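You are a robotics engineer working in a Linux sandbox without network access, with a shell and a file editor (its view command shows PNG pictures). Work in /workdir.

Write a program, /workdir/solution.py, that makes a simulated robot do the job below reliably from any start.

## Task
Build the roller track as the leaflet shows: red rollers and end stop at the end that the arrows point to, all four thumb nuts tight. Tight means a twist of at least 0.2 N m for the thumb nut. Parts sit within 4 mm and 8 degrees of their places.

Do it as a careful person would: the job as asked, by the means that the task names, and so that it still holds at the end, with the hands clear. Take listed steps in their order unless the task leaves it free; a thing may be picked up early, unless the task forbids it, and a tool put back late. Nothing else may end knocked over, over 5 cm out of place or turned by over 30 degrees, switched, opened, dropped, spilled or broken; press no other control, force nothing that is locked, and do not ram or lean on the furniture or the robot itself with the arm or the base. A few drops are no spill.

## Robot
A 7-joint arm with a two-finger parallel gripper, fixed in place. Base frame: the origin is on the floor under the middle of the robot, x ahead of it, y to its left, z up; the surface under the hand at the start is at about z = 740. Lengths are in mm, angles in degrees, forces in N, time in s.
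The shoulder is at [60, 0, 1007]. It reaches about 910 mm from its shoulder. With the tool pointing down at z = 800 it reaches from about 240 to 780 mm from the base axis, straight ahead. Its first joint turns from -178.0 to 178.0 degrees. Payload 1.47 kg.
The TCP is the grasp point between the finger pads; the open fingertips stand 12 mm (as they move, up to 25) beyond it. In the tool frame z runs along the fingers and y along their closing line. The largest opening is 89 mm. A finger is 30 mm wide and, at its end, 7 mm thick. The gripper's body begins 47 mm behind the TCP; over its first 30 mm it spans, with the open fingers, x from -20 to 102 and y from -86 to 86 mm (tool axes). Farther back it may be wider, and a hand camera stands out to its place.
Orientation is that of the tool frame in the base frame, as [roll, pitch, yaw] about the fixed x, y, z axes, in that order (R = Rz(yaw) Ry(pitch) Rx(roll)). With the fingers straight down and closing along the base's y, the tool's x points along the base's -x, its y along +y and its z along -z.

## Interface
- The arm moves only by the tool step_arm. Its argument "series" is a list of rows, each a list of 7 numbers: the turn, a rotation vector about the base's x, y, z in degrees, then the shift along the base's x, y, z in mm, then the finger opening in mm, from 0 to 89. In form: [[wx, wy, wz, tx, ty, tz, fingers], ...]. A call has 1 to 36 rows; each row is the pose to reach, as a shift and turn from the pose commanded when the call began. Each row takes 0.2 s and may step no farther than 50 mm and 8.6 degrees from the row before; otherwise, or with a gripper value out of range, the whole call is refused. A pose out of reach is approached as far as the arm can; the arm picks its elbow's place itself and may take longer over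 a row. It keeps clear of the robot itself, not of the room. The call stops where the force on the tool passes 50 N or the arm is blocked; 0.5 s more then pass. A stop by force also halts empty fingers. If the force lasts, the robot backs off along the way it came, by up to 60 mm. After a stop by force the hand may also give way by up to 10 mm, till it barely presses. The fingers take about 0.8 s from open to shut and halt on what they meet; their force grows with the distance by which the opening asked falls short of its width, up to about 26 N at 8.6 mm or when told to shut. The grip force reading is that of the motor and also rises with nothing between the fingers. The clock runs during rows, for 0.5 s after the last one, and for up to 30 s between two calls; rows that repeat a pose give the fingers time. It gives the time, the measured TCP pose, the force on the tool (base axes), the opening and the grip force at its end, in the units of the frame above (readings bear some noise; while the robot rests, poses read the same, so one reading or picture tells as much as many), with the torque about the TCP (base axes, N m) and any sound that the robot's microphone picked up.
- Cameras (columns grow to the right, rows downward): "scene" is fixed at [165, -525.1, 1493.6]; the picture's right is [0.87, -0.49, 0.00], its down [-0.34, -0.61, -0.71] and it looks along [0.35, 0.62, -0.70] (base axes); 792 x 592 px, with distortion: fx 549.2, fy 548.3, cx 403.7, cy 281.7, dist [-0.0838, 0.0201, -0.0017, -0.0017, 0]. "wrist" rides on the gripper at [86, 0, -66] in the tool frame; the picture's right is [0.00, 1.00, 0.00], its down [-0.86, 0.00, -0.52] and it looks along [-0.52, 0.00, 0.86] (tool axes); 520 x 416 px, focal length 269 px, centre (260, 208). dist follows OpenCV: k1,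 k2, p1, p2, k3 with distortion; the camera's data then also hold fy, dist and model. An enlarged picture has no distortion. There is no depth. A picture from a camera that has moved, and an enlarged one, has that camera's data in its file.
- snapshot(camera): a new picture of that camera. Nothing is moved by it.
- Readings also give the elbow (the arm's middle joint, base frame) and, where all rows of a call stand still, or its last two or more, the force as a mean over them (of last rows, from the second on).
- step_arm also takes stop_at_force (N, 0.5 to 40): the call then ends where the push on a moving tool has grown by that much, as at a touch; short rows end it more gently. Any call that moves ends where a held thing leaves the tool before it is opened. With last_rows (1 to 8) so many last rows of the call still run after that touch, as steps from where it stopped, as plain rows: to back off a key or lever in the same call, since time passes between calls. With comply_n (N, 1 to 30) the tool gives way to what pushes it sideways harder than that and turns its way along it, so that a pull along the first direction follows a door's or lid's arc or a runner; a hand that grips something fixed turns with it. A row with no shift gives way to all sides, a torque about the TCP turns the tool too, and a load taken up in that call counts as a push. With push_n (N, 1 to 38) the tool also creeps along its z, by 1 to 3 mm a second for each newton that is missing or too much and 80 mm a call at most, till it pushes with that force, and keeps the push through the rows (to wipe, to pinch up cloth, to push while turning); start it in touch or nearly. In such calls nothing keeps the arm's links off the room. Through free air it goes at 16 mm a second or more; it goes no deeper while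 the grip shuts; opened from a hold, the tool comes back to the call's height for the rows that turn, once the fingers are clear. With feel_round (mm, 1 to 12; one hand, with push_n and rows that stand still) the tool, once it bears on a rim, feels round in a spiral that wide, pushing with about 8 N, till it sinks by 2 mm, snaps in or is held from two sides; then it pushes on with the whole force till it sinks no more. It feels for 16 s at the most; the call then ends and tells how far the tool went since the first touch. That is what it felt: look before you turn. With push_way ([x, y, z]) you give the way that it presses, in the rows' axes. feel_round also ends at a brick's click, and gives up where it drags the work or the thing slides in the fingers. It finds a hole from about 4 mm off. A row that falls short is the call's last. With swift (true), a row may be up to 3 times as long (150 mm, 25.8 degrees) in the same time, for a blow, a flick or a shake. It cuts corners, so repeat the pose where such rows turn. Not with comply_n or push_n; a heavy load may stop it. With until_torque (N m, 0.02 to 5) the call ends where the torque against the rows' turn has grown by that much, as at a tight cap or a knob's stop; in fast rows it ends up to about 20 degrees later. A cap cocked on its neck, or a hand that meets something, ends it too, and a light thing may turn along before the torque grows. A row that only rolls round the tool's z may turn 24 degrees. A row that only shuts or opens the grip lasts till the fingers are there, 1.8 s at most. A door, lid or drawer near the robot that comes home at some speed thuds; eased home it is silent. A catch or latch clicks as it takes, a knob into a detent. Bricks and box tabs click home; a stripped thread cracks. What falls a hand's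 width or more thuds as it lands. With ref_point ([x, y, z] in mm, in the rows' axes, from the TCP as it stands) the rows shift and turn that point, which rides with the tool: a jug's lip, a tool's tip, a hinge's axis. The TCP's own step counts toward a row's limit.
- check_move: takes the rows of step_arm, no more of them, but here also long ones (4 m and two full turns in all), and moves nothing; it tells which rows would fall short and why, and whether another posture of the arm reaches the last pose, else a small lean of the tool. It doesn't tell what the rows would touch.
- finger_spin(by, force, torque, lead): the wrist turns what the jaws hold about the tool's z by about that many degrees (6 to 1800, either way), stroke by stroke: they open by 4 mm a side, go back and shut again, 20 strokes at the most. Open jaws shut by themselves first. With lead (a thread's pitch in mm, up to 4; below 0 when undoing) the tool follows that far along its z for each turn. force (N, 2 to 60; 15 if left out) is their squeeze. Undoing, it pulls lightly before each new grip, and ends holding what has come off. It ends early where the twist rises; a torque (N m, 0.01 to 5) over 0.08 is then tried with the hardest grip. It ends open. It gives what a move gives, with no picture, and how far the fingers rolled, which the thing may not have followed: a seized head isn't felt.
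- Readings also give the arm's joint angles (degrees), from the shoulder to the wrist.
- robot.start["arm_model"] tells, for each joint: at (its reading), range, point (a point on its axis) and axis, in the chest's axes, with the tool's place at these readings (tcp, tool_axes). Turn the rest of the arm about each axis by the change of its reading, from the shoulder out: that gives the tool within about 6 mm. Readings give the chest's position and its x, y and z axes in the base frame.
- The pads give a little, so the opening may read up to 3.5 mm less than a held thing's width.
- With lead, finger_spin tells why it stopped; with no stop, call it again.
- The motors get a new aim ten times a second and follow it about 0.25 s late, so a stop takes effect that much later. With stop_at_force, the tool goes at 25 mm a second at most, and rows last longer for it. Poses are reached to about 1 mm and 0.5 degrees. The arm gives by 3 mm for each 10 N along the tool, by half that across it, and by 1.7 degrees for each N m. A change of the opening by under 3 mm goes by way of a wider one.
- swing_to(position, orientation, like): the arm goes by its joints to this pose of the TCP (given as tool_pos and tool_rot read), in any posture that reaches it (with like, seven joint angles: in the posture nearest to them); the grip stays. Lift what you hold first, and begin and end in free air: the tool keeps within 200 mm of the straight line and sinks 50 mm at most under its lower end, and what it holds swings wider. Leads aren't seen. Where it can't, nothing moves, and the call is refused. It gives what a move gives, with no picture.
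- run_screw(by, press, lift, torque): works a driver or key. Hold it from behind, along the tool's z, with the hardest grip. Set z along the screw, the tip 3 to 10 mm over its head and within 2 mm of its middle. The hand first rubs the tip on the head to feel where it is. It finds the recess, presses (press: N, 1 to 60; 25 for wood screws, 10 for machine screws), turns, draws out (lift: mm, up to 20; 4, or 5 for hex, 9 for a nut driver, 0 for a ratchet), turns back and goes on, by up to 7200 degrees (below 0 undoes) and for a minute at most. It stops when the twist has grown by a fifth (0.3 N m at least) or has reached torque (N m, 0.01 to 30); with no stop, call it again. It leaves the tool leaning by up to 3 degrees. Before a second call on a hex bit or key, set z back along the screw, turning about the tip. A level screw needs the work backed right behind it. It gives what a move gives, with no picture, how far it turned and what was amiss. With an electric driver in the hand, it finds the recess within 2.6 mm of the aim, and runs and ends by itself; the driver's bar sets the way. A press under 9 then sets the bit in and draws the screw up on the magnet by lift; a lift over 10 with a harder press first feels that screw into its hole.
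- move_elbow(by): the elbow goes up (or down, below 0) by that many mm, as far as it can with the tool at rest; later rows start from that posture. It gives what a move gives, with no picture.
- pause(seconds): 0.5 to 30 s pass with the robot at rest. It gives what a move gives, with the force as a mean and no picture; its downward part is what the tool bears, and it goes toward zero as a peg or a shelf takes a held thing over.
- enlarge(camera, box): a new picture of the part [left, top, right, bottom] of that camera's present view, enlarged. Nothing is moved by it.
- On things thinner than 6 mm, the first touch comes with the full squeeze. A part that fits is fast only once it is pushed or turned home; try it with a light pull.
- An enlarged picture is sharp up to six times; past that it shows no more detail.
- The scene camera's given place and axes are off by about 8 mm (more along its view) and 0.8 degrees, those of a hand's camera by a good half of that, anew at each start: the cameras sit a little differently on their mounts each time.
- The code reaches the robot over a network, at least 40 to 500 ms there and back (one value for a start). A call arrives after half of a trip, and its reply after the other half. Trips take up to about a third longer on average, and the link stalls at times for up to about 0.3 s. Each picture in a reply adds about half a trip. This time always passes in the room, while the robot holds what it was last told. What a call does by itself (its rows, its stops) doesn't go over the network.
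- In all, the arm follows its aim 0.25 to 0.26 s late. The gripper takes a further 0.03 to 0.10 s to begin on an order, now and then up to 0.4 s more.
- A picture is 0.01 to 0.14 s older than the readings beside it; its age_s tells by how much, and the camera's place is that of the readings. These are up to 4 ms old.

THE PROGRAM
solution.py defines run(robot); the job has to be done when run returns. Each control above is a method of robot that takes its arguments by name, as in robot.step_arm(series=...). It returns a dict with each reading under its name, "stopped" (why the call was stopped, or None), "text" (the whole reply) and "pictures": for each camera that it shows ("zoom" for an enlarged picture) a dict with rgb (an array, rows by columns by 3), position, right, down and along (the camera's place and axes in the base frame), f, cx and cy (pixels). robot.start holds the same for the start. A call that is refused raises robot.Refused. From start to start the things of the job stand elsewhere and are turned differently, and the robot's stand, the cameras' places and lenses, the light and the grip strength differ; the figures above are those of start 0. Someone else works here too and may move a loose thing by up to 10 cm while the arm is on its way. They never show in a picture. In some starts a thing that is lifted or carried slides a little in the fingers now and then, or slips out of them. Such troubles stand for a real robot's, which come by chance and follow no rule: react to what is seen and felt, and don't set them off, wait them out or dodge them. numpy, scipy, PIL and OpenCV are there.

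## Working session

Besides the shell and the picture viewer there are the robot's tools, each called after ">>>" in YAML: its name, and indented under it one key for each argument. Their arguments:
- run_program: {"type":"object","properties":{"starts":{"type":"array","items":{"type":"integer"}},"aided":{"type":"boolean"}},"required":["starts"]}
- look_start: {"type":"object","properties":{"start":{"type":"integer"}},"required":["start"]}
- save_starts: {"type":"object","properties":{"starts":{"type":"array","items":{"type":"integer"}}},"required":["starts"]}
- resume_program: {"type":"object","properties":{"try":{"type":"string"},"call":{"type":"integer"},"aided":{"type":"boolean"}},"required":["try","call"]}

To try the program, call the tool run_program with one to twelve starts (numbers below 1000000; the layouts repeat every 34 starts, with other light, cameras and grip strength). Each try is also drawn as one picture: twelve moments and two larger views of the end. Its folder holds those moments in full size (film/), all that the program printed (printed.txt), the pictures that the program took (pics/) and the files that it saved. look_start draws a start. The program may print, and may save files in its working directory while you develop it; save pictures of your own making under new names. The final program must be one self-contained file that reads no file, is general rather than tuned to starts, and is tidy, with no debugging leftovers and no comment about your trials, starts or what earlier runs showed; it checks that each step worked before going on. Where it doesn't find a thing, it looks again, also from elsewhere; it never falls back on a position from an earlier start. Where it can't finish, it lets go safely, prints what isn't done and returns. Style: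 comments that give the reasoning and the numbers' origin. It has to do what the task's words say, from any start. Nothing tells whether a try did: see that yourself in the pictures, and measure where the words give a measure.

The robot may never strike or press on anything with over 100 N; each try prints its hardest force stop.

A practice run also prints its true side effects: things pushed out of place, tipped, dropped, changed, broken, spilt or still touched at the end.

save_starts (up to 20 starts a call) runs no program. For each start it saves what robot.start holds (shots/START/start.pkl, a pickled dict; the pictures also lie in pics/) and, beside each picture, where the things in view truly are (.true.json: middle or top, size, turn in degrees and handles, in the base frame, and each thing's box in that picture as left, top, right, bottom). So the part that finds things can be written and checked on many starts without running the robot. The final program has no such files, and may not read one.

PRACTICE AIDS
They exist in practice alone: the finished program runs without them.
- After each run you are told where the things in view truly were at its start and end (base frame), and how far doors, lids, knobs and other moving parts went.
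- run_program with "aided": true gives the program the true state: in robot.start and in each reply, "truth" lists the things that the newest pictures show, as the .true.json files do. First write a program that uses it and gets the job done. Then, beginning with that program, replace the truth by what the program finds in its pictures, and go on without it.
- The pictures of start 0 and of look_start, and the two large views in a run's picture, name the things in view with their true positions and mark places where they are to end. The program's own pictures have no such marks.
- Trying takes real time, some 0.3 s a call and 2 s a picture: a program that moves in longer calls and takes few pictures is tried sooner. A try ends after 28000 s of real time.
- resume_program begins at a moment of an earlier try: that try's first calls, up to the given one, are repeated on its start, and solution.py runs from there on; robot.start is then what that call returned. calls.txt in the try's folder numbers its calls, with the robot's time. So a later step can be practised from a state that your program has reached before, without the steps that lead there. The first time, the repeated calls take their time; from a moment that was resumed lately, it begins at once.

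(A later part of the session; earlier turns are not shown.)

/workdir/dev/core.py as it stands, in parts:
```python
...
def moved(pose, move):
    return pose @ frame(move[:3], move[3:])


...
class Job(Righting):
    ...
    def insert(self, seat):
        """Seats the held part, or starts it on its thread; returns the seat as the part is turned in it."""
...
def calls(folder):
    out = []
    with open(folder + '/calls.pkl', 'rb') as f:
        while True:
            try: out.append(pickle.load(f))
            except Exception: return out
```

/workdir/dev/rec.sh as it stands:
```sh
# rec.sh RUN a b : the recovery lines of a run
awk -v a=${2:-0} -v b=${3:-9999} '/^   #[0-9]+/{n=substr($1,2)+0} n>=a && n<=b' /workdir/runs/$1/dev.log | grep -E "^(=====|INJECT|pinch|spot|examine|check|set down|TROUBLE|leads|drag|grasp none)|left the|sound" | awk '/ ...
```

```bash
cd /workdir && cat src/p3_vision.py
```

```text
# Colours as ranges of (brightness, log red/green, log green/blue), all relative to the table top,
# which takes out the light and the camera's cast.
COLOURS = {
    "grey": [((0.5, 1.3), (-0.2, 0.02), (-0.35, -0.11))],
    "black": [((0.0, 0.58), (-0.2, 0.02), (-0.35, -0.04))],
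    "dark": [((0.0, 0.45), (-0.3, 0.3), (-0.4, 0.3))],
    "blue": [((0.2, 1.5), (-1.5, -0.28), (-1.2, -0.35))],
    "red": [((0.2, 1.3), (0.5, 2.0), (-0.2, 0.2))],
    "orange": [((0.35, 1.5), (0.3, 0.85), (0.22, 1.0))],
    "yellow": [((0.4, 1.7), (-0.05, 0.28), (0.4, 2.0))],
    "brass": [((0.25, 2.5), (-0.08, 0.35), (0.25, 2.0)), ((1.35, 2.5), (-0.12, 0.2), (-0.22, 0.25))],
    "white": [((1.05, 2.5), (-0.15, 0.03), (-0.3, -0.08))],
    "pale": [((0.4, 2.5), (-0.15, 0.06), (-0.32, -0.07))],
    "steel": [((0.62, 2.5), (-0.15, 0.1), (-0.3, -0.08))],
    "table": [((0.5, 1.3), (-0.07, 0.07), (-0.09, 0.13))],
    "paper": [((1.0, 2.5), (-0.15, 0.03), (-0.3, -0.05))],
}


# A part that lies any way up also shows its shaded faces.
SHADED = {"white": "pale", "steel": "pale", "grey": "pale"}
MOUNT_SPREAD = np.array([4, 4, 5, 0.5, 0.5, 0.5])


class View:
    """One picture of the hand camera, with the mount's error taken out."""

    def __init__(self, picture, opening, eyes):
        self.eyes = eyes
        self.rgb = cv2.GaussianBlur(picture["rgb"].astype(np.float32), (0, 0), 0.7)
        self.size = np.array(self.rgb.shape[1::-1])
        self.f, self.centre = picture["f"], np.array([picture["cx"], picture["cy"]]) - 0.5
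        self.given = np.eye(4)
        self.given[:3, :3] = Rotation.from_matrix(np.c_[picture["right"], picture["down"], picture["along"]]).as_matrix()
        self.given[:3, 3] = picture["position"]
        self.tool = self.given @ inv(MOUNT)
        self.opening = opening
        self.cache = {}

    @property
    def camera(self):
        return self.given @ self.eyes.mount_error

    def project(self, points):
        local = apply(inv(self.camera), points)
        return local[..., :2] / local[..., 2:].clip(1) * self.f + self.centre

    def sample(self, image, pixels, how=cv2.INTER_LINEAR):
        # OpenCV takes the places as a picture of limited width.
        count = pixels.size // 2
        rows = np.zeros((count // 512 + 1, 512, 2), np.float32)
        rows.reshape(-1, 2)[:count] = pixels.reshape(-1, 2)
        values = cv2.remap(image, rows, None, how).reshape(-1, *image.shape[2:])
        return values[:count].reshape(pixels.shape[:-1] + image.shape[2:])

    def free(self):
        """1 where the picture shows the room, 0 at its border and on the fingers."""
        margin = 1.0 if self.eyes.calibrated else 7.0
        if ("free", margin) not in self.cache:
            mask = np.zeros(self.rgb.shape[:2], np.uint8)
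            mask[4:-4, 4:-4] = 1
            for low, high in hand_boxes(self.opening):
                corners = self.project(apply(self.tool, grid(*zip(low - margin, high + margin))))
                cv2.fillConvexPoly(mask, cv2.convexHull(corners.astype(np.int32)), 0)
            self.cache["free", margin] = mask
        return self.cache["free", margin]

    def shows(self, points, others=()):
        """Which of these points are in sight, given other (shape, pose) things in the way."""
        pixels = self.project(points)
        seen = self.sample(self.free(), pixels, cv2.INTER_NEAREST) > 0
        for shape, pose in others:
            corners = self.project(apply(pose, grid(*zip(shape.low - 1, shape.high + 1))))
            behind = seen & (pixels > corners.min(0)).all(1) & (pixels < corners.max(0)).all(1)
            if behind.any():
                back = inv(pose)
                seen[behind] = ~shape.hides(apply(back, points[behind]), apply(back, self.camera[:3, 3]), 1.0)
        return seen

    def coloured(self, colour):
        """+1 where the picture has this colour, -1 where not, 0 where nothing is seen."""
        if "tones" not in self.cache:
            ratio = (self.rgb + 8) / (self.eyes.table_colour + 8)
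            logs = np.log(ratio)
            self.cache["tones"] = ratio.mean(2), logs[..., 0] - logs[..., 1], logs[..., 1] - logs[..., 2]
        if colour not in self.cache:
            hit = np.any([np.all([(tone > low) & (tone < high) for tone, (low, high) in zip(self.cache["tones"], ranges)], 0)
                          for ranges in COLOURS[colour]], 0)
            self.cache[colour] = np.where(hit, 1, -1).astype(np.float32)
        return self.cache[colour] * self.free()

    def unexplained(self, colour, things):
        """As coloured, but 0 also where one of these known things accounts for the colour."""
        votes = self.coloured(SHADED.get(colour, colour))
        for shape, pose in things:
            outline = np.zeros(votes.shape, np.uint8)
            for piece in shape.pieces:
                if (apply(inv(self.camera) @ pose, piece)[:, 2] > 10).all():
                    cv2.fillConvexPoly(outline, cv2.convexHull(self.project(apply(pose, piece)).round().astype(np.int32)), 1)
            # Known things are placed to about 2 mm.
            margin = int(2 * self.f / np.linalg.norm(self.camera[:3, 3] - pose[:3, 3])) + 2
            outline = cv2.dilate(outline, np.ones((2 * margin + 1,) * 2))
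            votes[(outline > 0) & (votes > 0) & (self.coloured(SHADED.get(shape.colour, shape.colour)) > 0)] = 0
        return votes

    def on_level(self, pixel, z):
        """Where a pixel's ray meets a level plane."""
        ray = self.camera[:3, :3] @ np.r_[(pixel - self.centre) / self.f, 1]
        return self.camera[:3, 3] + ray * (z - self.camera[2, 3]) / ray[2]

    def grain(self, blur):
        """Edge direction as a doubled angle, of length near 1 on any clear edge, dark or bright."""
        blur = max(0.6, round(blur * 2) / 2)
        if blur not in self.cache:
            smooth = cv2.GaussianBlur(self.rgb, (0, 0), blur)
            level = smooth.mean(2, keepdims=True) + 25
            gy, gx = (g / level for g in np.gradient(smooth, axis=(0, 1)))
            xx, yy, xy = (gx * gx).sum(2), (gy * gy).sum(2), (gx * gy).sum(2)
            faint = (0.07 / np.hypot(blur, 1)) ** 2
            self.cache[blur] = (np.dstack([xx - yy, 2 * xy]) / (xx + yy + faint)[..., None]).astype(np.float32)
        return self.cache[blur]

    def edge_offsets(self, pixels, normals, reach):
        """Distance along each normal to the clearest near edge, and whether there is one."""
        steps = np.arange(-int(reach) - 3, int(reach) + 4)
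        along = normals[:, ::-1] * (-1, 1)
        across = steps[None, :, None] * normals[:, None]
        profile = np.mean([self.sample(self.rgb, (pixels + side * along)[:, None] + across, cv2.INTER_CUBIC)
                           for side in (-1, 0, 1)], 0)
        slope = np.linalg.norm(profile[:, 2:] - profile[:, :-2], axis=2)
        contrast = (slope / (profile[:, 1:-1].mean(2) + 25))[:, 1:-1]
        peak = (slope[:, 1:-1] >= slope[:, 2:]) & (slope[:, 1:-1] > slope[:, :-2]) & (contrast > 0.05)
        score = peak * contrast.clip(max=0.5) ** 0.7 * np.exp(-0.5 * (steps[2:-2] / (0.6 * reach)) ** 2)
        rows, best = np.arange(len(pixels)), score.argmax(1)
        before, at, after = (slope[rows, best + i] for i in range(3))
        return steps[best + 2] + 0.5 * (before - after) / np.minimum(before - 2 * at + after, -1e-6), score[rows, best] > 0


class Trace:
    """The edges of one shape that one view can see."""

    def __init__(self, view, shape, pose, others=(), offset=np.eye(4)):
        self.view = view
        eye = apply(inv(pose @ offset), view.camera[:3, 3])
        points = shape.contour(eye)
        keep = view.shows(apply(pose @ offset, points), others)
        if shape is not LEAFLET:
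            keep &= ~shape.hides(points, eye, -0.3)
        self.points, self.tangents = apply(offset, points[keep]), shape.edges[keep, 3:6] @ offset[:3, :3].T

    def linear(self, pose):
        """Pixels, edge normals, pixels per mm, and how the pixels move with the part and the camera."""
        into = inv(self.view.camera) @ pose
        local = apply(into, self.points)
        depth = local[:, 2:].clip(1)
        scale = self.view.f / depth
        by_local = np.zeros((len(local), 2, 3))
        by_local[:, 0, 0] = by_local[:, 1, 1] = 1
        by_local[:, :, 2] = -local[:, :2] / depth
        by_local *= scale[..., None]
        by_shift = by_local @ into[:3, :3]
        by_part = np.concatenate([by_shift, np.radians(np.cross(self.points[:, None], by_shift))], 2)
        by_camera = -np.concatenate([by_local, np.radians(np.cross(local[:, None], by_local))], 2)
        tangents = np.einsum("nij,nj->ni", by_shift, self.tangents)
        normals = tangents[:, ::-1] * (-1, 1) / (np.linalg.norm(tangents, axis=1, keepdims=True) + 1e-9)
        return local[:, :2] * scale + self.view.centre, normals, np.median(scale), by_part, by_camera

    def agreement(self, pose, moves, blur_mm):
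        """Summed agreement of model and picture edges for each small move of the part."""
        pixels, normals, scale, by_part, _ = self.linear(pose)
        grain = self.view.sample(self.view.grain(blur_mm * scale), pixels + np.einsum("nij,mj->mni", by_part, moves))
        return grain[..., 0] @ (normals[:, 0] ** 2 - normals[:, 1] ** 2) + grain[..., 1] @ (2 * normals.prod(1))


def traces_of(views, shape, pose, others):
    """The traces of a shape, or of a rigid group given as a list of (shape, offset)."""
    group = shape if isinstance(shape, list) else [(shape, np.eye(4))]
    traces = []
    for i, (member, offset) in enumerate(group):
        rest = list(others) + [(other, pose @ place) for j, (other, place) in enumerate(group) if j != i]
        traces += [Trace(view, member, pose, rest, offset) for view in views]
    return [trace for trace in traces if len(trace.points) >= 8]


def moved(pose, move):
    return pose @ frame(move[:3], move[3:])


def search(views, shape, pose, spans, others=(), step=1.5):
    """The best pose on a grid of shifts (mm) and turns (degrees) about the part's own axes."""
    traces = traces_of(views, shape, pose, others)
    if not traces:
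        return pose
    turn_step = np.degrees(1.3 * step / max(np.abs(t.points).max() for t in traces))
    axes = [np.linspace(-span, span, 2 * int(np.ceil(span / size)) + 1)
            for span, size in zip(spans, [step] * 3 + [turn_step] * 3)]
    moves = np.stack(np.meshgrid(*axes), -1).reshape(-1, 6)
    score = np.concatenate([sum(t.agreement(pose, some, 0.5 * step) for t in traces)
                            for some in np.array_split(moves, len(moves) // 2000 + 1)])
    return moved(pose, moves[score.argmax()])


def refine(views, shape, pose, freedom, others=(), reaches=(2.5, 1.5, 1.0, 0.7), mount_freedom=0.0):
    """Robust least squares of model edges on picture edges.

    Freedom is how far each of the part's six moves may be expected to go; mount_freedom the same
    for the camera on its mount. Reaches are the distances in mm within which edges are sought.
    """
    spread = np.maximum(np.r_[freedom, np.broadcast_to(mount_freedom, 6)], 1e-4)
    total = np.zeros(12)
    eyes = views[0].eyes
    for reach in reaches:
        rows, gaps, widths = [], [], []
        for trace in traces_of(views, shape, pose, others):
            pixels, normals, scale, by_part, by_camera = trace.linear(pose)
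            width = max(reach * scale, 2.0)
            offsets, found = trace.view.edge_offsets(pixels, normals, width)
            # An edge is placed to about 0.4 pixels, and the model is true to about 0.2 mm.
            noise = np.hypot(0.4, 0.2 * scale)
            rows.append(np.einsum("ni,nij->nj", normals, np.concatenate([by_part, by_camera], 2))[found] / noise)
            gaps.append(offsets[found] / noise)
            widths.append(np.full(found.sum(), 0.4 * width / noise))
        if not rows:
            break
        rows, gaps, widths = np.vstack(rows), np.concatenate(gaps), np.concatenate(widths)
        step = np.zeros(12)
        for _ in range(5):
            # Neighbouring samples share their errors, so ten count as one.
            weights = 0.1 / (1 + ((gaps - rows @ step) / widths) ** 2) ** 2
            step = np.linalg.solve(rows.T @ (weights[:, None] * rows) + np.diag(spread ** -2.0),
                                   rows.T @ (weights * gaps) - total / spread ** 2)
        total += step
        pose = moved(pose, step[:6])
        if np.any(mount_freedom):
            eyes.mount_error = moved(eyes.mount_error, step[6:])
    return pose


def edge_score(views, shape, pose, others=(), blur=0.3):
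    """Near 1 where all the edges in sight are in the pictures, near 0 where they are not."""
    traces = traces_of(views, shape, pose, others)
    return float(sum(t.agreement(pose, np.zeros((1, 6)), blur)[0] for t in traces) / max(1, sum(len(t.points) for t in traces)))


def evidence(views, shape, pose, others):
    """As edge_score, but summed, so that of two good fits the one that explains more edges wins."""
    traces = traces_of(views, shape, pose, others)
    return sum(t.agreement(pose, np.zeros((1, 6)), 0.3)[0] - 0.3 * len(t.points) for t in traces)


def judge(views, shape, pose, others=()):
    """How well edges and colour agree with the part being there (each up to 1), and the share in sight."""
    core = apply(pose, shape.core)
    seen = np.array([view.shows(core, others) for view in views])
    colour = SHADED[shape.colour] if shape is BRIDGE and tilt_of(pose) > 10 else shape.colour
    colours = np.array([view.sample(view.coloured(colour), view.project(core)) for view in views])
    return edge_score(views, shape, pose, others), float((colours[seen] > 0).sum() / max(1, seen.sum())), float(seen.any(0).mean())


def blobs(views, shape, rest, centre, radius, most):
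    """Poses, best first, at which the part's outline covers its colour and little else.

    Rest is the part's pose lying at the origin's x and y. The pictures are mapped onto the level of
    the part's middle, where its outline has its true size.
    """
    cell = 3.0
    core = apply(rest, shape.core)
    xs, ys = (np.arange(c - radius, c + radius, cell) for c in centre[:2])
    plane = grid(xs, ys, [core[:, 2].mean()]).reshape(len(xs), len(ys), 3)
    maps = np.array([view.sample(view.coloured(shape.colour), view.project(plane)) for view in views])
    level = maps.sum(0) / np.maximum(np.abs(maps).sum(0), 1)
    corners = apply(rest, shape.hull if shape is not LEAFLET else grid([-210, 210], [0, 60], [0]))[:, :2]
    low, high = corners.min(0), corners.max(0)
    if shape in ROLLERS:
        low[0], high[0] = -36, 36
    half = int(np.linalg.norm(np.maximum(-low, high) + 14) / cell) + 1
    cells = grid(*[np.arange(-half, half + 1) * cell] * 2, [0])
    if shape is LEAFLET:
        yaws = np.arange(-126, -53, 3)
    elif shape in ROUND:
        yaws = [0]
    else:
        yaws = np.arange(0, 180, 2.5 if high[0] > 100 else 6)
    scores = []
    for yaw in yaws:
        local = apply(flat(0, 0, 0, -yaw), cells)[:, :2]
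        outside = np.maximum(low - local, local - high).max(1)
        if len(yaws) == 1:
            outside = np.linalg.norm(local, axis=1) - high[0]
        inner, outer = outside < -1.5, (outside > 5) & (outside < 14)
        if shape is LEAFLET:
            outer &= local[:, 1] < 15
        kernel = (inner / inner.sum() - outer / outer.sum()) / 2
        scores.append(cv2.filter2D(level, -1, kernel.reshape(2 * half + 1, -1), borderType=cv2.BORDER_CONSTANT))
    scores = np.array(scores)
    best, which = scores.max(0), scores.argmax(0)
    poses = []
    while len(poses) < most and best.max() > 0.25:
        i, j = np.unravel_index(best.argmax(), best.shape)
        spot = flat(xs[i], ys[j], 0, yaws[which[i, j]])
        poses.append(spot @ rest)
        near = np.abs(apply(inv(spot), plane)[..., :2])
        best[(near < (0.8 * (high - low)).clip(20)).all(2)] = 0
    return poses


def cloud(views, shape, spot, floor, things, allowed):
    """The lump of space near a spot that has the part's colour from all sides."""
    size = np.linalg.norm(shape.high - shape.low)
    cell, half = (2.0 if shape in ROUND else 3.0), 0.6 * size + 35
    axes = [np.arange(c - half, c + half, cell) for c in spot[:2]] + [np.arange(floor + 1, floor + 110, cell)]
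    points = grid(*axes)
    # Black tells nothing against a part: it may be a hole in it, or its rubber pad.
    maps = [view.unexplained(shape.colour, things) for view in views]
    maps = [np.where(view.coloured("dark") > 0, votes.clip(0), votes) for view, votes in zip(views, maps)]
    votes = np.array([view.sample(votes, view.project(points), cv2.INTER_NEAREST) for view, votes in zip(views, maps)])
    likely = np.flatnonzero(((votes > 0).sum(0) >= 2) & allowed(points))
    votes = votes[:, likely] * [view.shows(points[likely], things) for view in views]
    solid = np.zeros(len(points), bool)
    solid[likely] = (votes > 0).sum(0) - 2.5 * (votes < 0).sum(0) > 1.2
    solid = solid.reshape([len(axis) for axis in axes])
    lumps = (ndimage.label(ndimage.binary_dilation(solid, iterations=2))[0] * solid).ravel()
    # Voxels count the more, the more views agree on them and the nearer they are to the spot.
    weights = np.zeros(len(points))
    weights[likely] = votes.sum(0).clip(0) ** 2 * np.exp(-2 * (np.linalg.norm((points[likely] - spot)[:, :2], axis=1) / half) ** 2)
    return points[lumps == np.bincount(lumps, weights, minlength=2)[1:].argmax() + 1]


def evened(shape, pose):
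    """The same pose of a turned part, spun about its axis so that its x is level and its z highest."""
    axes = pose[:3, :3].copy()
    if shape in ROLLERS:
        axes[:, 1] = np.cross((0, 0, 1), axes[:, 0])
        axes[:, 2] = np.cross(axes[:, 0], axes[:, 1])
    elif shape in ROUND and np.abs(axes[:2, 2]).max() > 1e-3:
        axes[:, 0] = np.cross((0, 0, 1), axes[:, 2])
        axes[:, 1] = np.cross(axes[:, 2], axes[:, 0])
    pose = pose.copy()
    pose[:3, :3] = axes / np.linalg.norm(axes, axis=0)
    return pose


def slid(views, shape, pose, spans, others, step=2):
    """As search, but the part stays level: spans are along it, across it and about the vertical."""
    level = flat(*pose[:3, 3], yaw_of(pose))
    group = [(shape, inv(level) @ pose)]
    return search(views, group, level, (*spans[:2], 0, 0, 0, spans[2]), others, step) @ group[0][1]


def first_guesses(views, shape, lump, others, floor):
    """Rough poses in a lump: the part on each face, on the table or the plate, and the best leaning ones."""
    middle, centred = lump.mean(0), frame(-(shape.low + shape.high) / 2)
    long = shape in (RAIL, BAR)
    if shape in ROUND:
        # Directions of the axis about 20 degrees apart, in a spiral over the sphere.
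        tilts = np.degrees(np.arccos(np.linspace(1, -1, 100)))
        leaning = [flat(*middle, 137.5 * i) @ frame(turn=(tilt, 0, 0)) @ centred for i, tilt in enumerate(tilts)]
        lying = [flat(*middle) @ frame(turn=(tilt, 0, 0)) @ centred for tilt in (0, 180)]
        leaning = [search(views, shape, pose, (6, 6, 6, 0, 0, 0), others, 2) for pose in leaning]
    else:
        axis = np.linalg.eigh(np.cov(lump.T))[1][:, -1]
        middle = middle + axis * np.percentile((lump - middle) @ axis, (1, 99)).mean()
        level = flat(*middle, np.degrees(np.arctan2(axis[1], axis[0])))
        slope = frame(turn=(0, -np.degrees(np.arcsin(axis[2])), 0))
        rolls = [frame(turn=(roll, 0, 0)) @ centred for roll in ((0,) if shape in ROLLERS else range(0, 360, 15))]
        lying = [level @ roll for roll in rolls[::6]]
        spans = (0, 7, 7, 0, 2, 2) if long else (7, 7, 7, 0, 6, 6)
        leaning = [search(views, shape, level @ slope @ roll, spans, others, 2.5) for roll in rolls]
        if long:
            leaning = [search(views, shape, pose, (20, 0, 0, 0, 0, 0), others, 2.5) for pose in leaning]
    lying = [raised(pose, height - apply(pose, shape.hull)[:, 2].min()) for pose in lying for height in (floor, floor + PLATE_TOP)]
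    lying = [slid(views, shape, pose, (20, 13, 2.5) if long else (9, 9, 6 * (shape not in ROUND)), others) for pose in lying]
    return [pose for poses, most in ((lying, 5), (leaning, 7))
            for pose in sorted(poses, key=lambda pose: -edge_score(views, shape, pose, others, 1.0))[:most]]


def fit_anyhow(views, shape, lump, others, floor):
    """The part's pose in a lump of its colour, whichever way up it lies."""
    def merit(pose):
        """Of like fits, the likelier one lies on a face, and neither floats nor reaches into anything."""
        support = min([apply(pose, shape.hull)[:, 2].min() - floor] + [clearance(shape, pose, *other, 5) for other in others])
        odds = (1 if -3 < support < 4 else 0.8) * (1 if np.abs(pose[2, :3]).max() > 0.998 else 0.85)
        score = evidence(views, shape, pose, others)
        return score - (1 - odds) * abs(score)

    fits = []
    freedom = (4, 4, 4, 8 * (shape not in ROLLERS), 8, 8 * (shape not in ROUND))
    for pose in first_guesses(views, shape, lump, others, floor):
        pose = refine(views, shape, pose, freedom, others, (3, 2))
        if shape in (RAIL, BAR):
            pose = search(views, shape, pose, (40, 0, 0, 0, 0, 0), others)
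        fits.append(evened(shape, refine(views, shape, pose, freedom, others)))
    log("  fits", [(round(tilt_of(p)), round(merit(p)), round(evidence(views, shape, p, others)), round(edge_score(views, shape, p, others), 2)) for p in fits])  #dbg
    pose = max(fits, key=merit)
    if shape is RAIL:
        # A rail fits nearly as well some notches along.
        pose = max((refine(views, shape, pose @ flat(i * NOTCH_PITCH, 0, 0), freedom, others) for i in range(-3, 4)), key=merit)
    return pose


def along_arrows(views, base):
    """The base's pose, turned if need be so that its x runs the way the arrows point."""
    barbs = grid([33, 35, 37, 39], [-70.3, -60.7, 60.7, 70.3], [PLATE_TOP])
    ways = [base, base @ flat(0, 0, 0, 180)]
    yellow = [sum(view.sample(view.coloured("yellow"), view.project(apply(way, barbs))).sum() for view in views)
              for way in ways]
    log("arrows", yellow)  #dbg
    return ways[int(np.argmax(yellow))]


class Eyes:
    def __init__(self):
        self.mount_error = np.eye(4)
        self.calibrated = False
        self.table_colour = None

    def learn_table_colour(self, views, table):
        """The table is the commonest colour on the work surface in front of the robot."""
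        points = grid(np.arange(400, 760, 6), np.arange(-450, 450, 6), [table])
        colours = np.vstack([view.sample(view.rgb, view.project(points))[view.shows(points)] for view in views])
        tones = -np.diff(np.log(colours + 8), axis=1)
        counts, a, b = np.histogram2d(*tones.T, bins=np.arange(-1, 1, 0.02))
        i, j = np.unravel_index(cv2.GaussianBlur(counts, (0, 0), 1).argmax(), counts.shape)
        self.table_colour = np.median(colours[np.linalg.norm(tones - (a[i] + 0.01, b[j] + 0.01), axis=1) < 0.04], 0)

    def calibrate(self, views, base):
        """Finds the camera's error on its mount, and the base's pose, from views of the base.

        The error shifts the base by up to 15 mm in a picture, more than lies between neighbouring
        edges. So each view is first fitted alone, and these fits give the start for the joint one.
        """
        marks = grid([-120, 0, 120], [-60, 60], [PLATE_TOP])
        seen = []
        for view in views:
            alone = search([view], BASE, base, (18, 18, 12, 0, 0, 2), step=3)
            alone = refine([view], BASE, alone, (5, 5, 5, 1, 1, 1), reaches=(4, 3, 2, 1.5))
            seen.append(view.project(apply(alone, marks)))

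        def misfit(x):
            self.mount_error = frame(x[4:7], x[7:])
            points = apply(base @ flat(*x[:4]), marks)
            gaps = [(view.project(points) - pixels).ravel() * 250 / view.f for view, pixels in zip(views, seen)]
            return np.r_[np.concatenate(gaps), x[2] / 3, x[4:] / MOUNT_SPREAD]

        x = least_squares(misfit, np.zeros(10), loss="soft_l1").x
        self.mount_error = frame(x[4:7], x[7:])
        return refine(views, BASE, base @ flat(*x[:4]), (5, 5, 1, 0, 0, 1), reaches=(2.5, 2, 1.5, 1, 0.7, 0.7),
                      mount_freedom=MOUNT_SPREAD)
```

```bash
cd /workdir && cat dev/hooks.py; cat dev/sol_drill2.py; ls runs/029_start10; cat runs/029_start10/printed.txt | tail -20
```

```text
# ---- development hooks
import pickle, time, os
np.set_printoptions(precision=2, suppress=True, linewidth=250)
DEV = dict(file=None, truth=[], n=0, pics=0, t=0, kept=0)
def _fmt(a):
    if isinstance(a, (float, np.floating)): return '%.2f' % a
    if isinstance(a, tuple): return '(' + ' '.join(map(_fmt, a)) + ')'
    return str(a)
def log(*a):
    s = ' '.join(map(_fmt, a))
    if DEV['file'] is None: print(s)
    else: DEV['file'].write(s + '\n'); DEV['file'].flush()
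def error(shape, pose):
    name = {'red roller': 'brake roller'}.get(shape.name, shape.name)
    c = apply(pose, (shape.low + shape.high) / 2)
    ts = [t for t in DEV['truth'] if t['name'] == name]
    if not ts: return np.full(4, np.nan)
    t = min(ts, key=lambda t: np.linalg.norm(c - t['centre']))
    return np.r_[c - t['centre'], (yaw_of(pose) - t['yaw'] + 45) % 90 - 45, t['tilt']].round(1)
def draw(v, things, zoom=1.5):
    im = cv2.resize(v.rgb.clip(0, 255).astype('u1'), None, fx=zoom, fy=zoom, interpolation=cv2.INTER_CUBIC)
    for i, (sh, pose) in enumerate(things):
        t = Trace(v, sh, pose, things[:i] + things[i + 1:])
        if len(t.points):
            for q in v.project(apply(pose, t.points)): cv2.circle(im, tuple(np.int32(((q + .5) * zoom - .5) * 8)), 5, (255, 0, 255) if i == 0 else (0, 255, 0), -1, cv2.LINE_AA, 3)
    return im
def keep(views, things, n=1):
    if DEV['file'] is None: return
    if n == 1: im = draw(views[-1], things)
    else:
        ims = [cv2.resize(draw(v, things), (390, 312), interpolation=cv2.INTER_AREA) for v in views[:4]]
        ims += [ims[0] * 0] * (4 - len(ims)); im = np.vstack([np.hstack(ims[:2]), np.hstack(ims[2:])])
    cv2.putText(im, str(DEV['n']), (5, 20), 0, .6, (255, 0, 0), 2)
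    cv2.imwrite('fit/%04d.jpg' % DEV['n'], im[..., ::-1])
PLAINKEYS = ('t','tool_pos','tool_rot','force','mean force','moment','grip_width','grasp_force','joint angles','elbow','chest position','chest axes',"joints allow a turn about the tool's z of")
class Recorder:
    def __init__(s, robot):
        s.r = robot; s.start = robot.start; s.Refused = robot.Refused
        DEV['file'] = open('dev.log', 'w'); DEV['truth'] = robot.start.get('truth', []); os.makedirs('fit', exist_ok=True)
        s.f = open('calls.pkl', 'wb'); pickle.dump(('start', {}, robot.start), s.f)
    def __getattr__(s, name):
        def call(**k):
            if DEV['n'] > DEV.get('cap', 1e9): raise RuntimeError('call cap')
            r = getattr(s.r, name)(**k); DEV['n'] += 1
            pickle.dump((name, k, r), s.f); s.f.flush()
            if r.get('truth'): DEV['truth'] = r['truth']
            if 'tool_pos' in r:
                extra = [l[:28] if l.startswith('stopped in row') and 'as much as was asked' in l else l for l in r['text'].split('\n') if l.split(':')[0] not in PLAINKEYS and not l.startswith('truth')]
                last = np.round(k['series'][-1], 1).tolist() if 'series' in k else ''
                log('   #%d' % DEV['n'], name[:5], last, 't', r['t'], r['tool_pos'], r['tool_rot'], 'F', r['force'], 'g', r['grip_width'], r['grasp_force'], *extra)
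            return r
        return call
SHAPES = [BASE, RAIL, BAR, NUT, PLAIN, BRAKE, SENSOR, STOP, BRIDGE, LEAFLET, SPOOLS, ARROWS, RACK, STUDS]
class _P(pickle.Pickler):
    def persistent_id(s, o):
        if isinstance(o, Shape): return o.name
        if isinstance(o, Recorder): return 'robot'
        if isinstance(o, type) and globals().get(o.__name__) is o and o.__module__ == __name__: return 'class ' + o.__name__
def save_state(job, extra=None):
    if DEV.get('nosave'): return
    try:
        with open(('state_%04d.pkl' if extra is None else 'state_x%04d.pkl') % DEV['n'], 'wb') as f: _P(f).dump((job.__dict__, extra))
    except Exception as e: log('no state saved', e)
def load_state(path, robot):
    class U(pickle.Unpickler):
        def persistent_load(s, pid): return robot if pid == 'robot' else globals()[pid[6:]] if pid.startswith('class ') else [x for x in SHAPES if x.name == pid][0]
    d, extra = U(open(path, 'rb')).load(); job = Job.__new__(Job); job.__dict__.update(dict(failed=[], tried=collections.Counter(), laid=collections.defaultdict(list))); job.__dict__.update(d)
    DEV['n'] = int(path[-8:-4])
    return job, extra
def calls(folder):
    out = []
    with open(folder + '/calls.pkl', 'rb') as f:
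        while True:
            try: out.append(pickle.load(f))
            except Exception: return out
import sys
sys.path.insert(0, '/workdir/dev')
import core, traceback, inspect, zlib
from core import *
_pinches = core.pinches
def aimed_at(target):
    src = inspect.getsource(_pinches.__wrapped__).replace('np.abs(rest) + fall / 2', 'np.abs(np.abs(rest) - %d) + fall / 2' % target).replace('list(slanted_pinches()) if shape is RAIL else []', '[]')
    env = dict(vars(core)); exec(src, env); return env['pinches']
def main(job, seed):
    job.first_look(); DEV['nosave'] = True
    shape = RAIL; side = aimed_at(90); allp = list(slanted_pinches())
    part = min((p for p in job.loose if p.shape is shape), key=lambda p: abs(np.linalg.norm(p.pose[:2, 3]) - 520))
    for k in range(9):
        try:
            roll = (27, 30, 24)[(k + seed) % 3]
            if tilt_of(part.pose) < 45:
                core.pinches = side; job.tried.clear(); job.laid.clear()
                assert job.lay_out(part, 1.5); part = job.loose[-1]
            core.pinches = lambda shape: [p for p in allp if abs(p.roll) == roll]
            log('=====', 'drill', roll, DEV['n'])
            if not job.lay_out(part, 1.5):
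                print('noplan', end=' '); core.pinches = _pinches; job.lay_out(part, 1.5); part = job.loose[-1]; continue
            part = job.loose[-1]
            print('%d:%d(%s,%s)' % (roll, round(tilt_of(part.pose)), error(shape, part.pose)[-1], 'plate' if job.laid[shape][-1][2, 3] > 745 else 'table'), end=' ')
        except Trouble as e:
            log('TROUBLE', e, DEV['n']); print('T:', e, end=' '); job.let_go(); job.survey(job.arm.pose[:3, 3], [shape]); part = [p for p in job.loose if p.shape is shape][-1]
def run(robot):
    DEV['cap'] = 700
    job = Job(Recorder(robot))
    import os
    seed = 0
    while True:
        try: os.mkdir('/tmp/drill_%d' % seed); break
        except FileExistsError: seed += 1
    print('set', seed % 4, end=' '); seed %= 4
    try: main(job, seed)
    except Exception as e:
        log(traceback.format_exc()); print('crashed', traceback.format_exc()[-600:])
calls.pkl
calls.txt
dev.log
film
film.png
fit
pics
printed.txt
solution.py
set 3 27:90(90.0,plate) 30:0(0.0,plate) 24:0(0.0,plate) T: stopped on the way 30:90(90.0,plate) 24:0(0.0,table) T: the notched rail is not where it was 30:90(90.0,plate) 24:0(0.0,table) 
```

```bash
cd /workdir && cat > dev/moved.py <<'E'
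# moved.py RUN name : when a named thing moved
import sys; sys.path.insert(0,'/workdir/dev')
from core import *
cs=calls('/workdir/runs/'+sys.argv[1]); last={}
for i,(n,k,r) in enumerate(cs):
    for t in r.get('truth',[]) or []:
        if sys.argv[2] in t['name']:
            c=np.array(t['centre']); key=t['name']
            if key in last and (np.linalg.norm(c-last[key][0])>0.8): print(i,n,t['name'],c,t['yaw'],'from',last[key])
            last[key]=(c,t['yaw'],i)
E
python3 dev/moved.py 029_start10 rack; bash dev/rec.sh 029_start10 | head -5; grep -n "^spot\|^=====\|^TROUBLE\|^set down" runs/029_start10/dev.log | cut -c1-150
```

```text
===== drill 27 49
pinch 0.60 32 42 roll 27 -> [0] lean 15.00 [ 0.   24.53 20.84]
spot [640. -20. 750.] 90.04 lean 48.00 40
check notched rail 0.68 1.00 0.79 moved [ 0.62 -0.06 -0.11] [-0.    0.01  0.  ] err [ 0.4  0.3 -0.2 -0.2 90. ]
set down -0.24 32.10
75:spot [660. -20. 750.] 90.04 lean 51.00 19
89:set down 0.10 17.70
105:===== drill 27 49
107:spot [640. -20. 750.] 90.04 lean 48.00 40
121:set down -0.24 32.10
137:===== drill 30 77
139:spot [640. -20. 750.] -89.96 lean 45.00 44
153:set down 0.56 32.30
170:spot [660. -20. 750.] 90.04 lean 51.00 19
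189:set down 1.90 17.90
205:===== drill 24 138
207:spot [640. -20. 750.] 90.04 lean 48.00 28
226:set down 0.16 32.00
243:spot [660. -20. 750.] 90.04 lean 51.00 19
254:TROUBLE stopped on the way 179
294:===== drill 30 200
296:spot [640. -20. 750.] -89.96 lean 45.00 74
310:set down -0.44 32.40
326:===== drill 24 228
328:spot [ 580. -470.  740.] -179.96 lean 48.00 50
342:set down -0.24 32.00
359:spot [660. -20. 750.] 90.04 lean 51.00 41
373:set down -0.00 18.30
389:===== drill 27 284
391:spot [ 580. -470.  740.] 0.04 lean 48.00 68
396:TROUBLE the notched rail is not where it was 287
436:===== drill 30 308
438:spot [640. -20. 750.] 90.04 lean 45.00 77
451:set down 36.56 0.00
467:===== drill 24 335
469:spot [ 640. -460.  740.] 0.04 lean 48.00 66
483:set down 0.06 31.80
```

```bash
cd /workdir && python3 - <<'E'
import sys; sys.path.insert(0,'/workdir/dev')
from core import *
cs=calls('/workdir/runs/029_start10')
print([t['name'] for t in cs[0][2]['truth']])
last=None
for i,(n,k,r) in enumerate(cs):
    ts=[t for t in r.get('truth',[]) or [] if 'roller' in t['name'] and 'brake' in t['name']]
    if len(ts)==2:
        c=np.array(sorted([t['centre'] for t in ts]))
        if last is None or np.abs(c-last).max()>0.8: print(i,n,c.tolist()); 
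        last=c
E
sed -n 436,456p runs/029_start10/dev.log | cut -c1-260
```

```text
['track base', 'notched rail', 'guide bar', 'notched rail', 'guide bar', 'plain roller', 'plain roller', 'plain roller', 'plain roller', 'plain roller', 'plain roller', 'brake roller', 'brake roller', 'end stop', 'sensor bridge', 'tray sensor']
0 start [[538.0, -307.0, 759.0], [664.0, -305.0, 759.0]]
348 step_arm [[538.0, -304.0, 759.0], [664.0, -299.0, 759.0]]
349 step_arm [[538.0, -302.0, 759.0], [664.0, -296.0, 759.0]]
===== drill 30 308
pinch 0.93 33 43 roll 30 -> [0] lean 15.00 [ 0.   22.55 20.57]
spot [640. -20. 750.] 90.04 lean 45.00 77
travel 80 0 [624.13 -19.28 845.21] 90.13
   #309 swing  t 614.30 [624.1, -19.4, 845.3] [165.0, 0.2, 90.1] F [-0.3, 0.8, 0.0] g 89.10 0.10
   #310 step_ [0.0, 0.0, -0.0, 0.0, 0.0, -34.8, 43.0] t 616.80 [623.3, -19.5, 809.5] [164.9, 0.2, 90.1] F [0.0, -0.9, 1.0] g 42.80 0.20
check notched rail 0.63 1.00 0.80 moved [-0.89  0.11  0.23] [ 0.   -0.14 -0.  ] err [ 0.3  1.7 -0.  -0.  90. ]
   #312 step_ [0.0, 0.0, -0.1, 7.5, 1.0, -28.9, 43.0] t 618.80 [631.0, -18.5, 781.7] [164.9, 0.2, 90.1] F [-0.4, -0.4, 0.2] g 42.80 0.10
   #313 step_ [0.0, 0.0, 0.0, 0.0, 0.0, 0.0, 0.0] t 620.20 [631.0, -18.5, 781.9] [164.9, 0.2, 90.1] F [-0.5, 0.9, 1.3] g 31.80 27.80
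   #314 step_ [-0.0, -0.0, -0.0, 0.0, 0.0, 16.0, 0.0] t 621.20 [630.0, -18.7, 797.0] [165.0, 0.2, 90.1] F [-0.4, 1.0, -1.5] g 31.80 27.70
travel 80 70 [630.76 -20.01 854.27] -89.96
   #315 step_ [0.0, -0.0, -0.0, 0.0, 0.0, 54.8, 0.0] t 622.60 [630.9, -18.9, 852.0] [165.0, 0.2, 90.1] F [0.0, 0.2, -2.4] g 31.80 27.90
   #316 swing  t 625.20 [572.4, -24.4, 931.0] [178.1, -29.8, 0.3] F [-0.8, -0.9, -1.7] g 31.80 28.10
   #317 swing  t 628.90 [631.4, -19.6, 854.7] [-135.1, -0.2, -89.9] F [0.0, 1.0, -1.6] g 31.80 28.00
   #318 step_ [0.0, -0.0, 0.0, 0.0, 0.0, -62.7, 0.0] t 631.50 [629.6, -20.2, 820.1] [-135.1, -0.2, -89.9] F [-0.1, 0.4, 1.1] g 0.00 22.50 stopped in row 4: the held thing left the tool; the commanded pose is now the measured one
set down 36.56 0.00
   #319 step_ [0.0, 0.0, 0.0, 0.0, 0.0, 1.1, 3.5] t 632.90 [629.6, -20.2, 821.2] [-135.1, -0.2, -89.9] F [0.3, 0.3, -0.2] g 4.20 0.10
   #320 step_ [0.0, -0.0, -0.0, -12.0, 0.0, 0.0, 3.5] t 634.80 [617.4, -19.9, 821.1] [-135.1, -0.2, -89.9] F [0.2, -0.7, -0.3] g 4.20 0.20
   #321 step_ [0.0, 0.0, 0.0, -21.2, 0.0, 21.3, 3.5] t 636.50 [596.9, -20.5, 841.8] [-135.0, -0.2, -89.9] F [0.3, 0.1, 0.1] g 4.20 0.10
   #322 step_ [0.0, 0.0, -0.0, 0.0, 0.0, 31.3, 3.5] t 637.60 [597.0, -20.0, 873.5] [-135.1, -0.2, -89.9] F [-0.3, -0.1, -0.2] g 4.20 0.10
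   #323 step_ [0.0, 0.0, 0.0, 0.0, 0.0, 0.0, 89.0] t 639.20 [597.3, -20.1, 873.8] [-135.0, -0.2, -89.9] F [0.5, -0.5, -0.3] g 88.80 0.10
```

View /workdir/runs/029_start10/film.png

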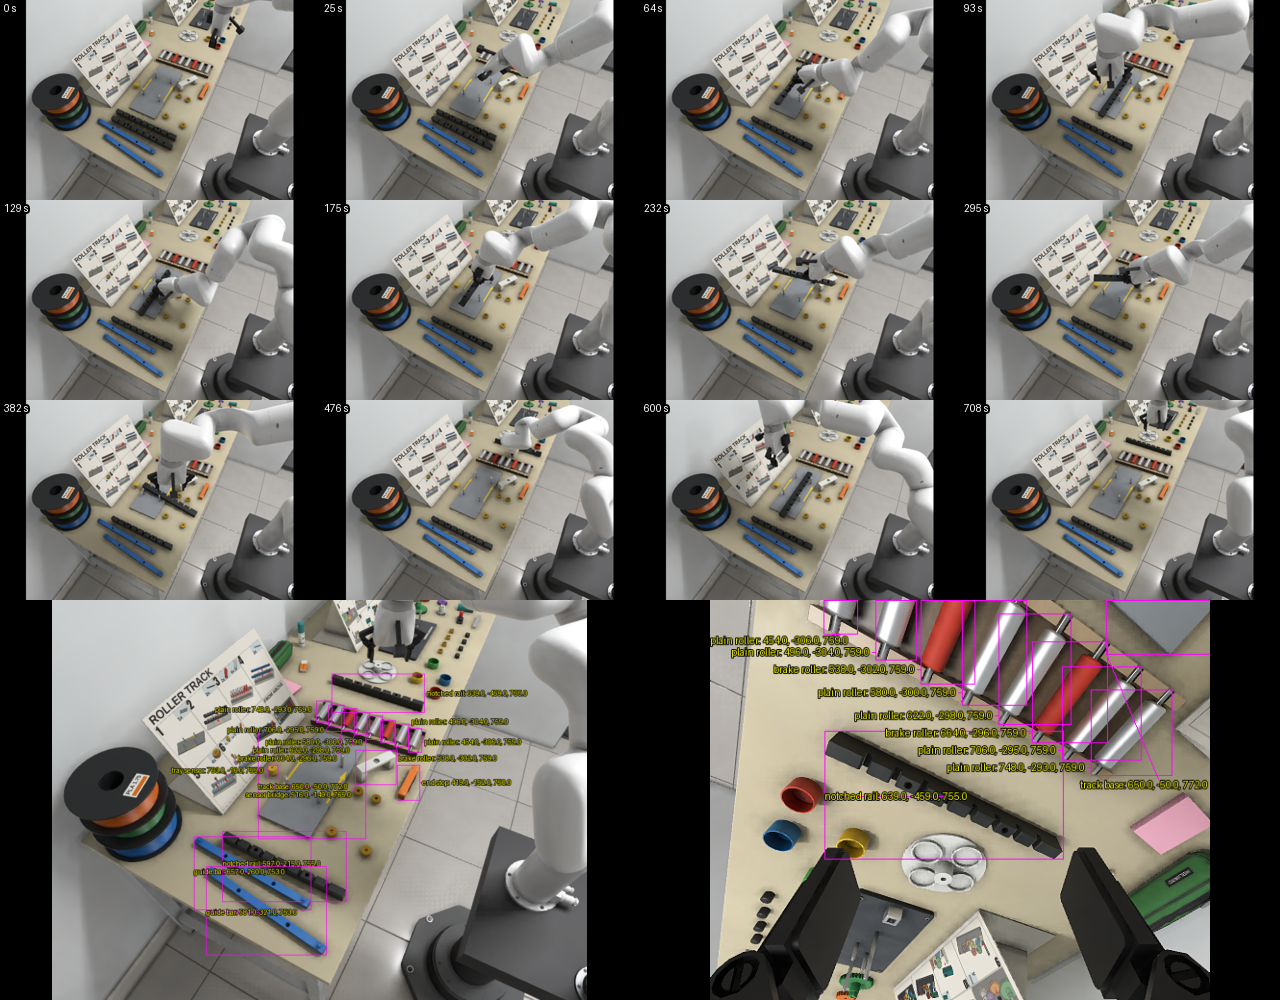

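```bash
cd /workdir && sed -n 467,492p runs/029_start10/dev.log | cut -c1-220; python3 - <<'E'
import sys; sys.path.insert(0,'/workdir/dev')
from core import *
print([ (k, v) for k,v in enumerate(open('/workdir/runs/029_start10/calls.txt').read().split('\n')[:3])])
E
```

```text
===== drill 24 335
pinch 1.39 33 43 roll 24 -> [0] lean 18.00 [ 0.   24.   22.07]
spot [ 640. -460.  740.] 0.04 lean 48.00 66
travel 80 0 [671.8  -19.1  847.61] 87.18
   #336 swing  t 663.50 [672.1, -19.1, 847.1] [-161.8, 0.0, 87.0] F [-0.8, -0.2, 0.5] g 88.80 0.10
   #337 step_ [0.0, -0.0, -0.0, 0.0, 0.0, -36.2, 43.0] t 666.00 [671.5, -17.8, 811.7] [-161.9, 0.0, 87.2] F [0.9, 0.0, 0.4] g 43.40 0.10
check notched rail 0.56 1.00 0.81 moved [ 0.49 -0.01 -0.07] [0.   0.05 0.  ] err [ 0.3  1.2 -0.1  0.2 90. ]
   #339 step_ [0.0, 0.0, 0.1, -9.3, 1.0, -28.5, 43.0] t 668.20 [661.4, -18.4, 782.5] [-161.9, 0.0, 87.2] F [-0.6, 0.6, -1.5] g 43.40 0.10
   #340 step_ [0.0, 0.0, 0.0, 0.0, 0.0, 0.0, 0.0] t 669.70 [661.6, -18.4, 782.6] [-161.9, 0.0, 87.2] F [0.9, -0.5, 0.2] g 32.70 27.60
   #341 step_ [0.0, 0.0, -0.0, 0.0, 0.0, 16.0, 0.0] t 670.70 [662.1, -18.5, 798.6] [-162.0, 0.0, 87.1] F [0.7, 1.2, -1.5] g 32.70 27.90
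travel 100 70 [ 639.99 -447.05  872.67] 0.04
   #342 step_ [0.0, 0.0, -0.0, 0.0, 0.0, 73.8, 0.0] t 672.40 [660.7, -18.9, 874.1] [-161.9, 0.0, 87.1] F [-0.1, 0.2, -2.1] g 32.70 27.70
   #343 swing  t 674.20 [607.0, -243.8, 937.5] [162.8, 22.7, 32.5] F [-0.1, 0.0, -2.9] g 32.70 27.60
   #344 swing  t 676.40 [640.3, -447.2, 873.0] [132.0, 0.1, 0.1] F [-0.7, 0.2, -2.7] g 31.80 28.30
   #345 step_ [-0.0, 0.0, 0.0, 0.0, 0.0, -91.1, 0.0] t 681.00 [639.8, -447.7, 781.2] [132.0, 0.1, 0.1] F [-0.4, 0.2, -1.3] g 31.80 28.00
   #346 step_ [-0.0, 0.0, 0.0, 0.0, 0.0, -14.0, 0.0] t 683.90 [640.2, -447.8, 773.6] [132.0, 0.0, 0.0] F [0.0, -0.8, -0.3] g 31.80 28.10 stopped in row 12: the force
set down 0.06 31.80
   #347 step_ [0.0, 0.0, 0.0, 0.0, 0.0, 1.1, 35.3] t 685.20 [639.8, -446.6, 774.7] [132.0, 0.0, 0.0] F [-0.3, 0.0, -1.1] g 34.60 0.20
   #348 step_ [-0.0, 0.0, 0.0, 0.0, 12.0, 0.0, 35.3] t 687.70 [639.8, -435.0, 774.5] [132.0, 0.0, 0.0] F [-0.2, 0.0, -0.5] g 34.60 0.00
   #349 step_ [-0.0, 0.0, 0.0, 0.0, 22.3, 20.1, 35.3] t 689.30 [639.7, -413.0, 795.0] [132.0, -0.1, 0.1] F [0.0, 0.2, -0.1] g 34.60 0.00
   #350 step_ [-0.0, 0.0, 0.0, 0.0, 0.0, 89.9, 35.3] t 691.90 [639.9, -412.6, 883.7] [132.0, 0.0, 0.0] F [-0.9, -1.1, -0.4] g 34.60 0.10
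   #351 step_ [0.0, 0.0, 0.0, 0.0, 0.0, 0.0, 89.0] t 693.30 [640.0, -412.4, 884.2] [132.0, 0.0, 0.0] F [-0.4, -0.1, 0.2] g 88.90 0.00
travel 80 0 [ 621.41 -460.    984.73] -0.00
   #352 swing  t 695.70 [620.7, -460.0, 984.0] [-179.9, -26.2, 0.0] F [-0.2, -0.3, -0.7] g 88.90 0.10
travel 80 0 [ 525.48 -485.5   961.73] -120.00
   #355 swing  t 699.70 [525.8, -485.0, 961.1] [180.0, 3.9, -120.0] F [-0.4, 0.4, -0.7] g 88.90 0.00
[(0, '1 4.8 s swing_to'), (1, '2 5.3 s snapshot'), (2, '3 7.4 s swing_to')]
```

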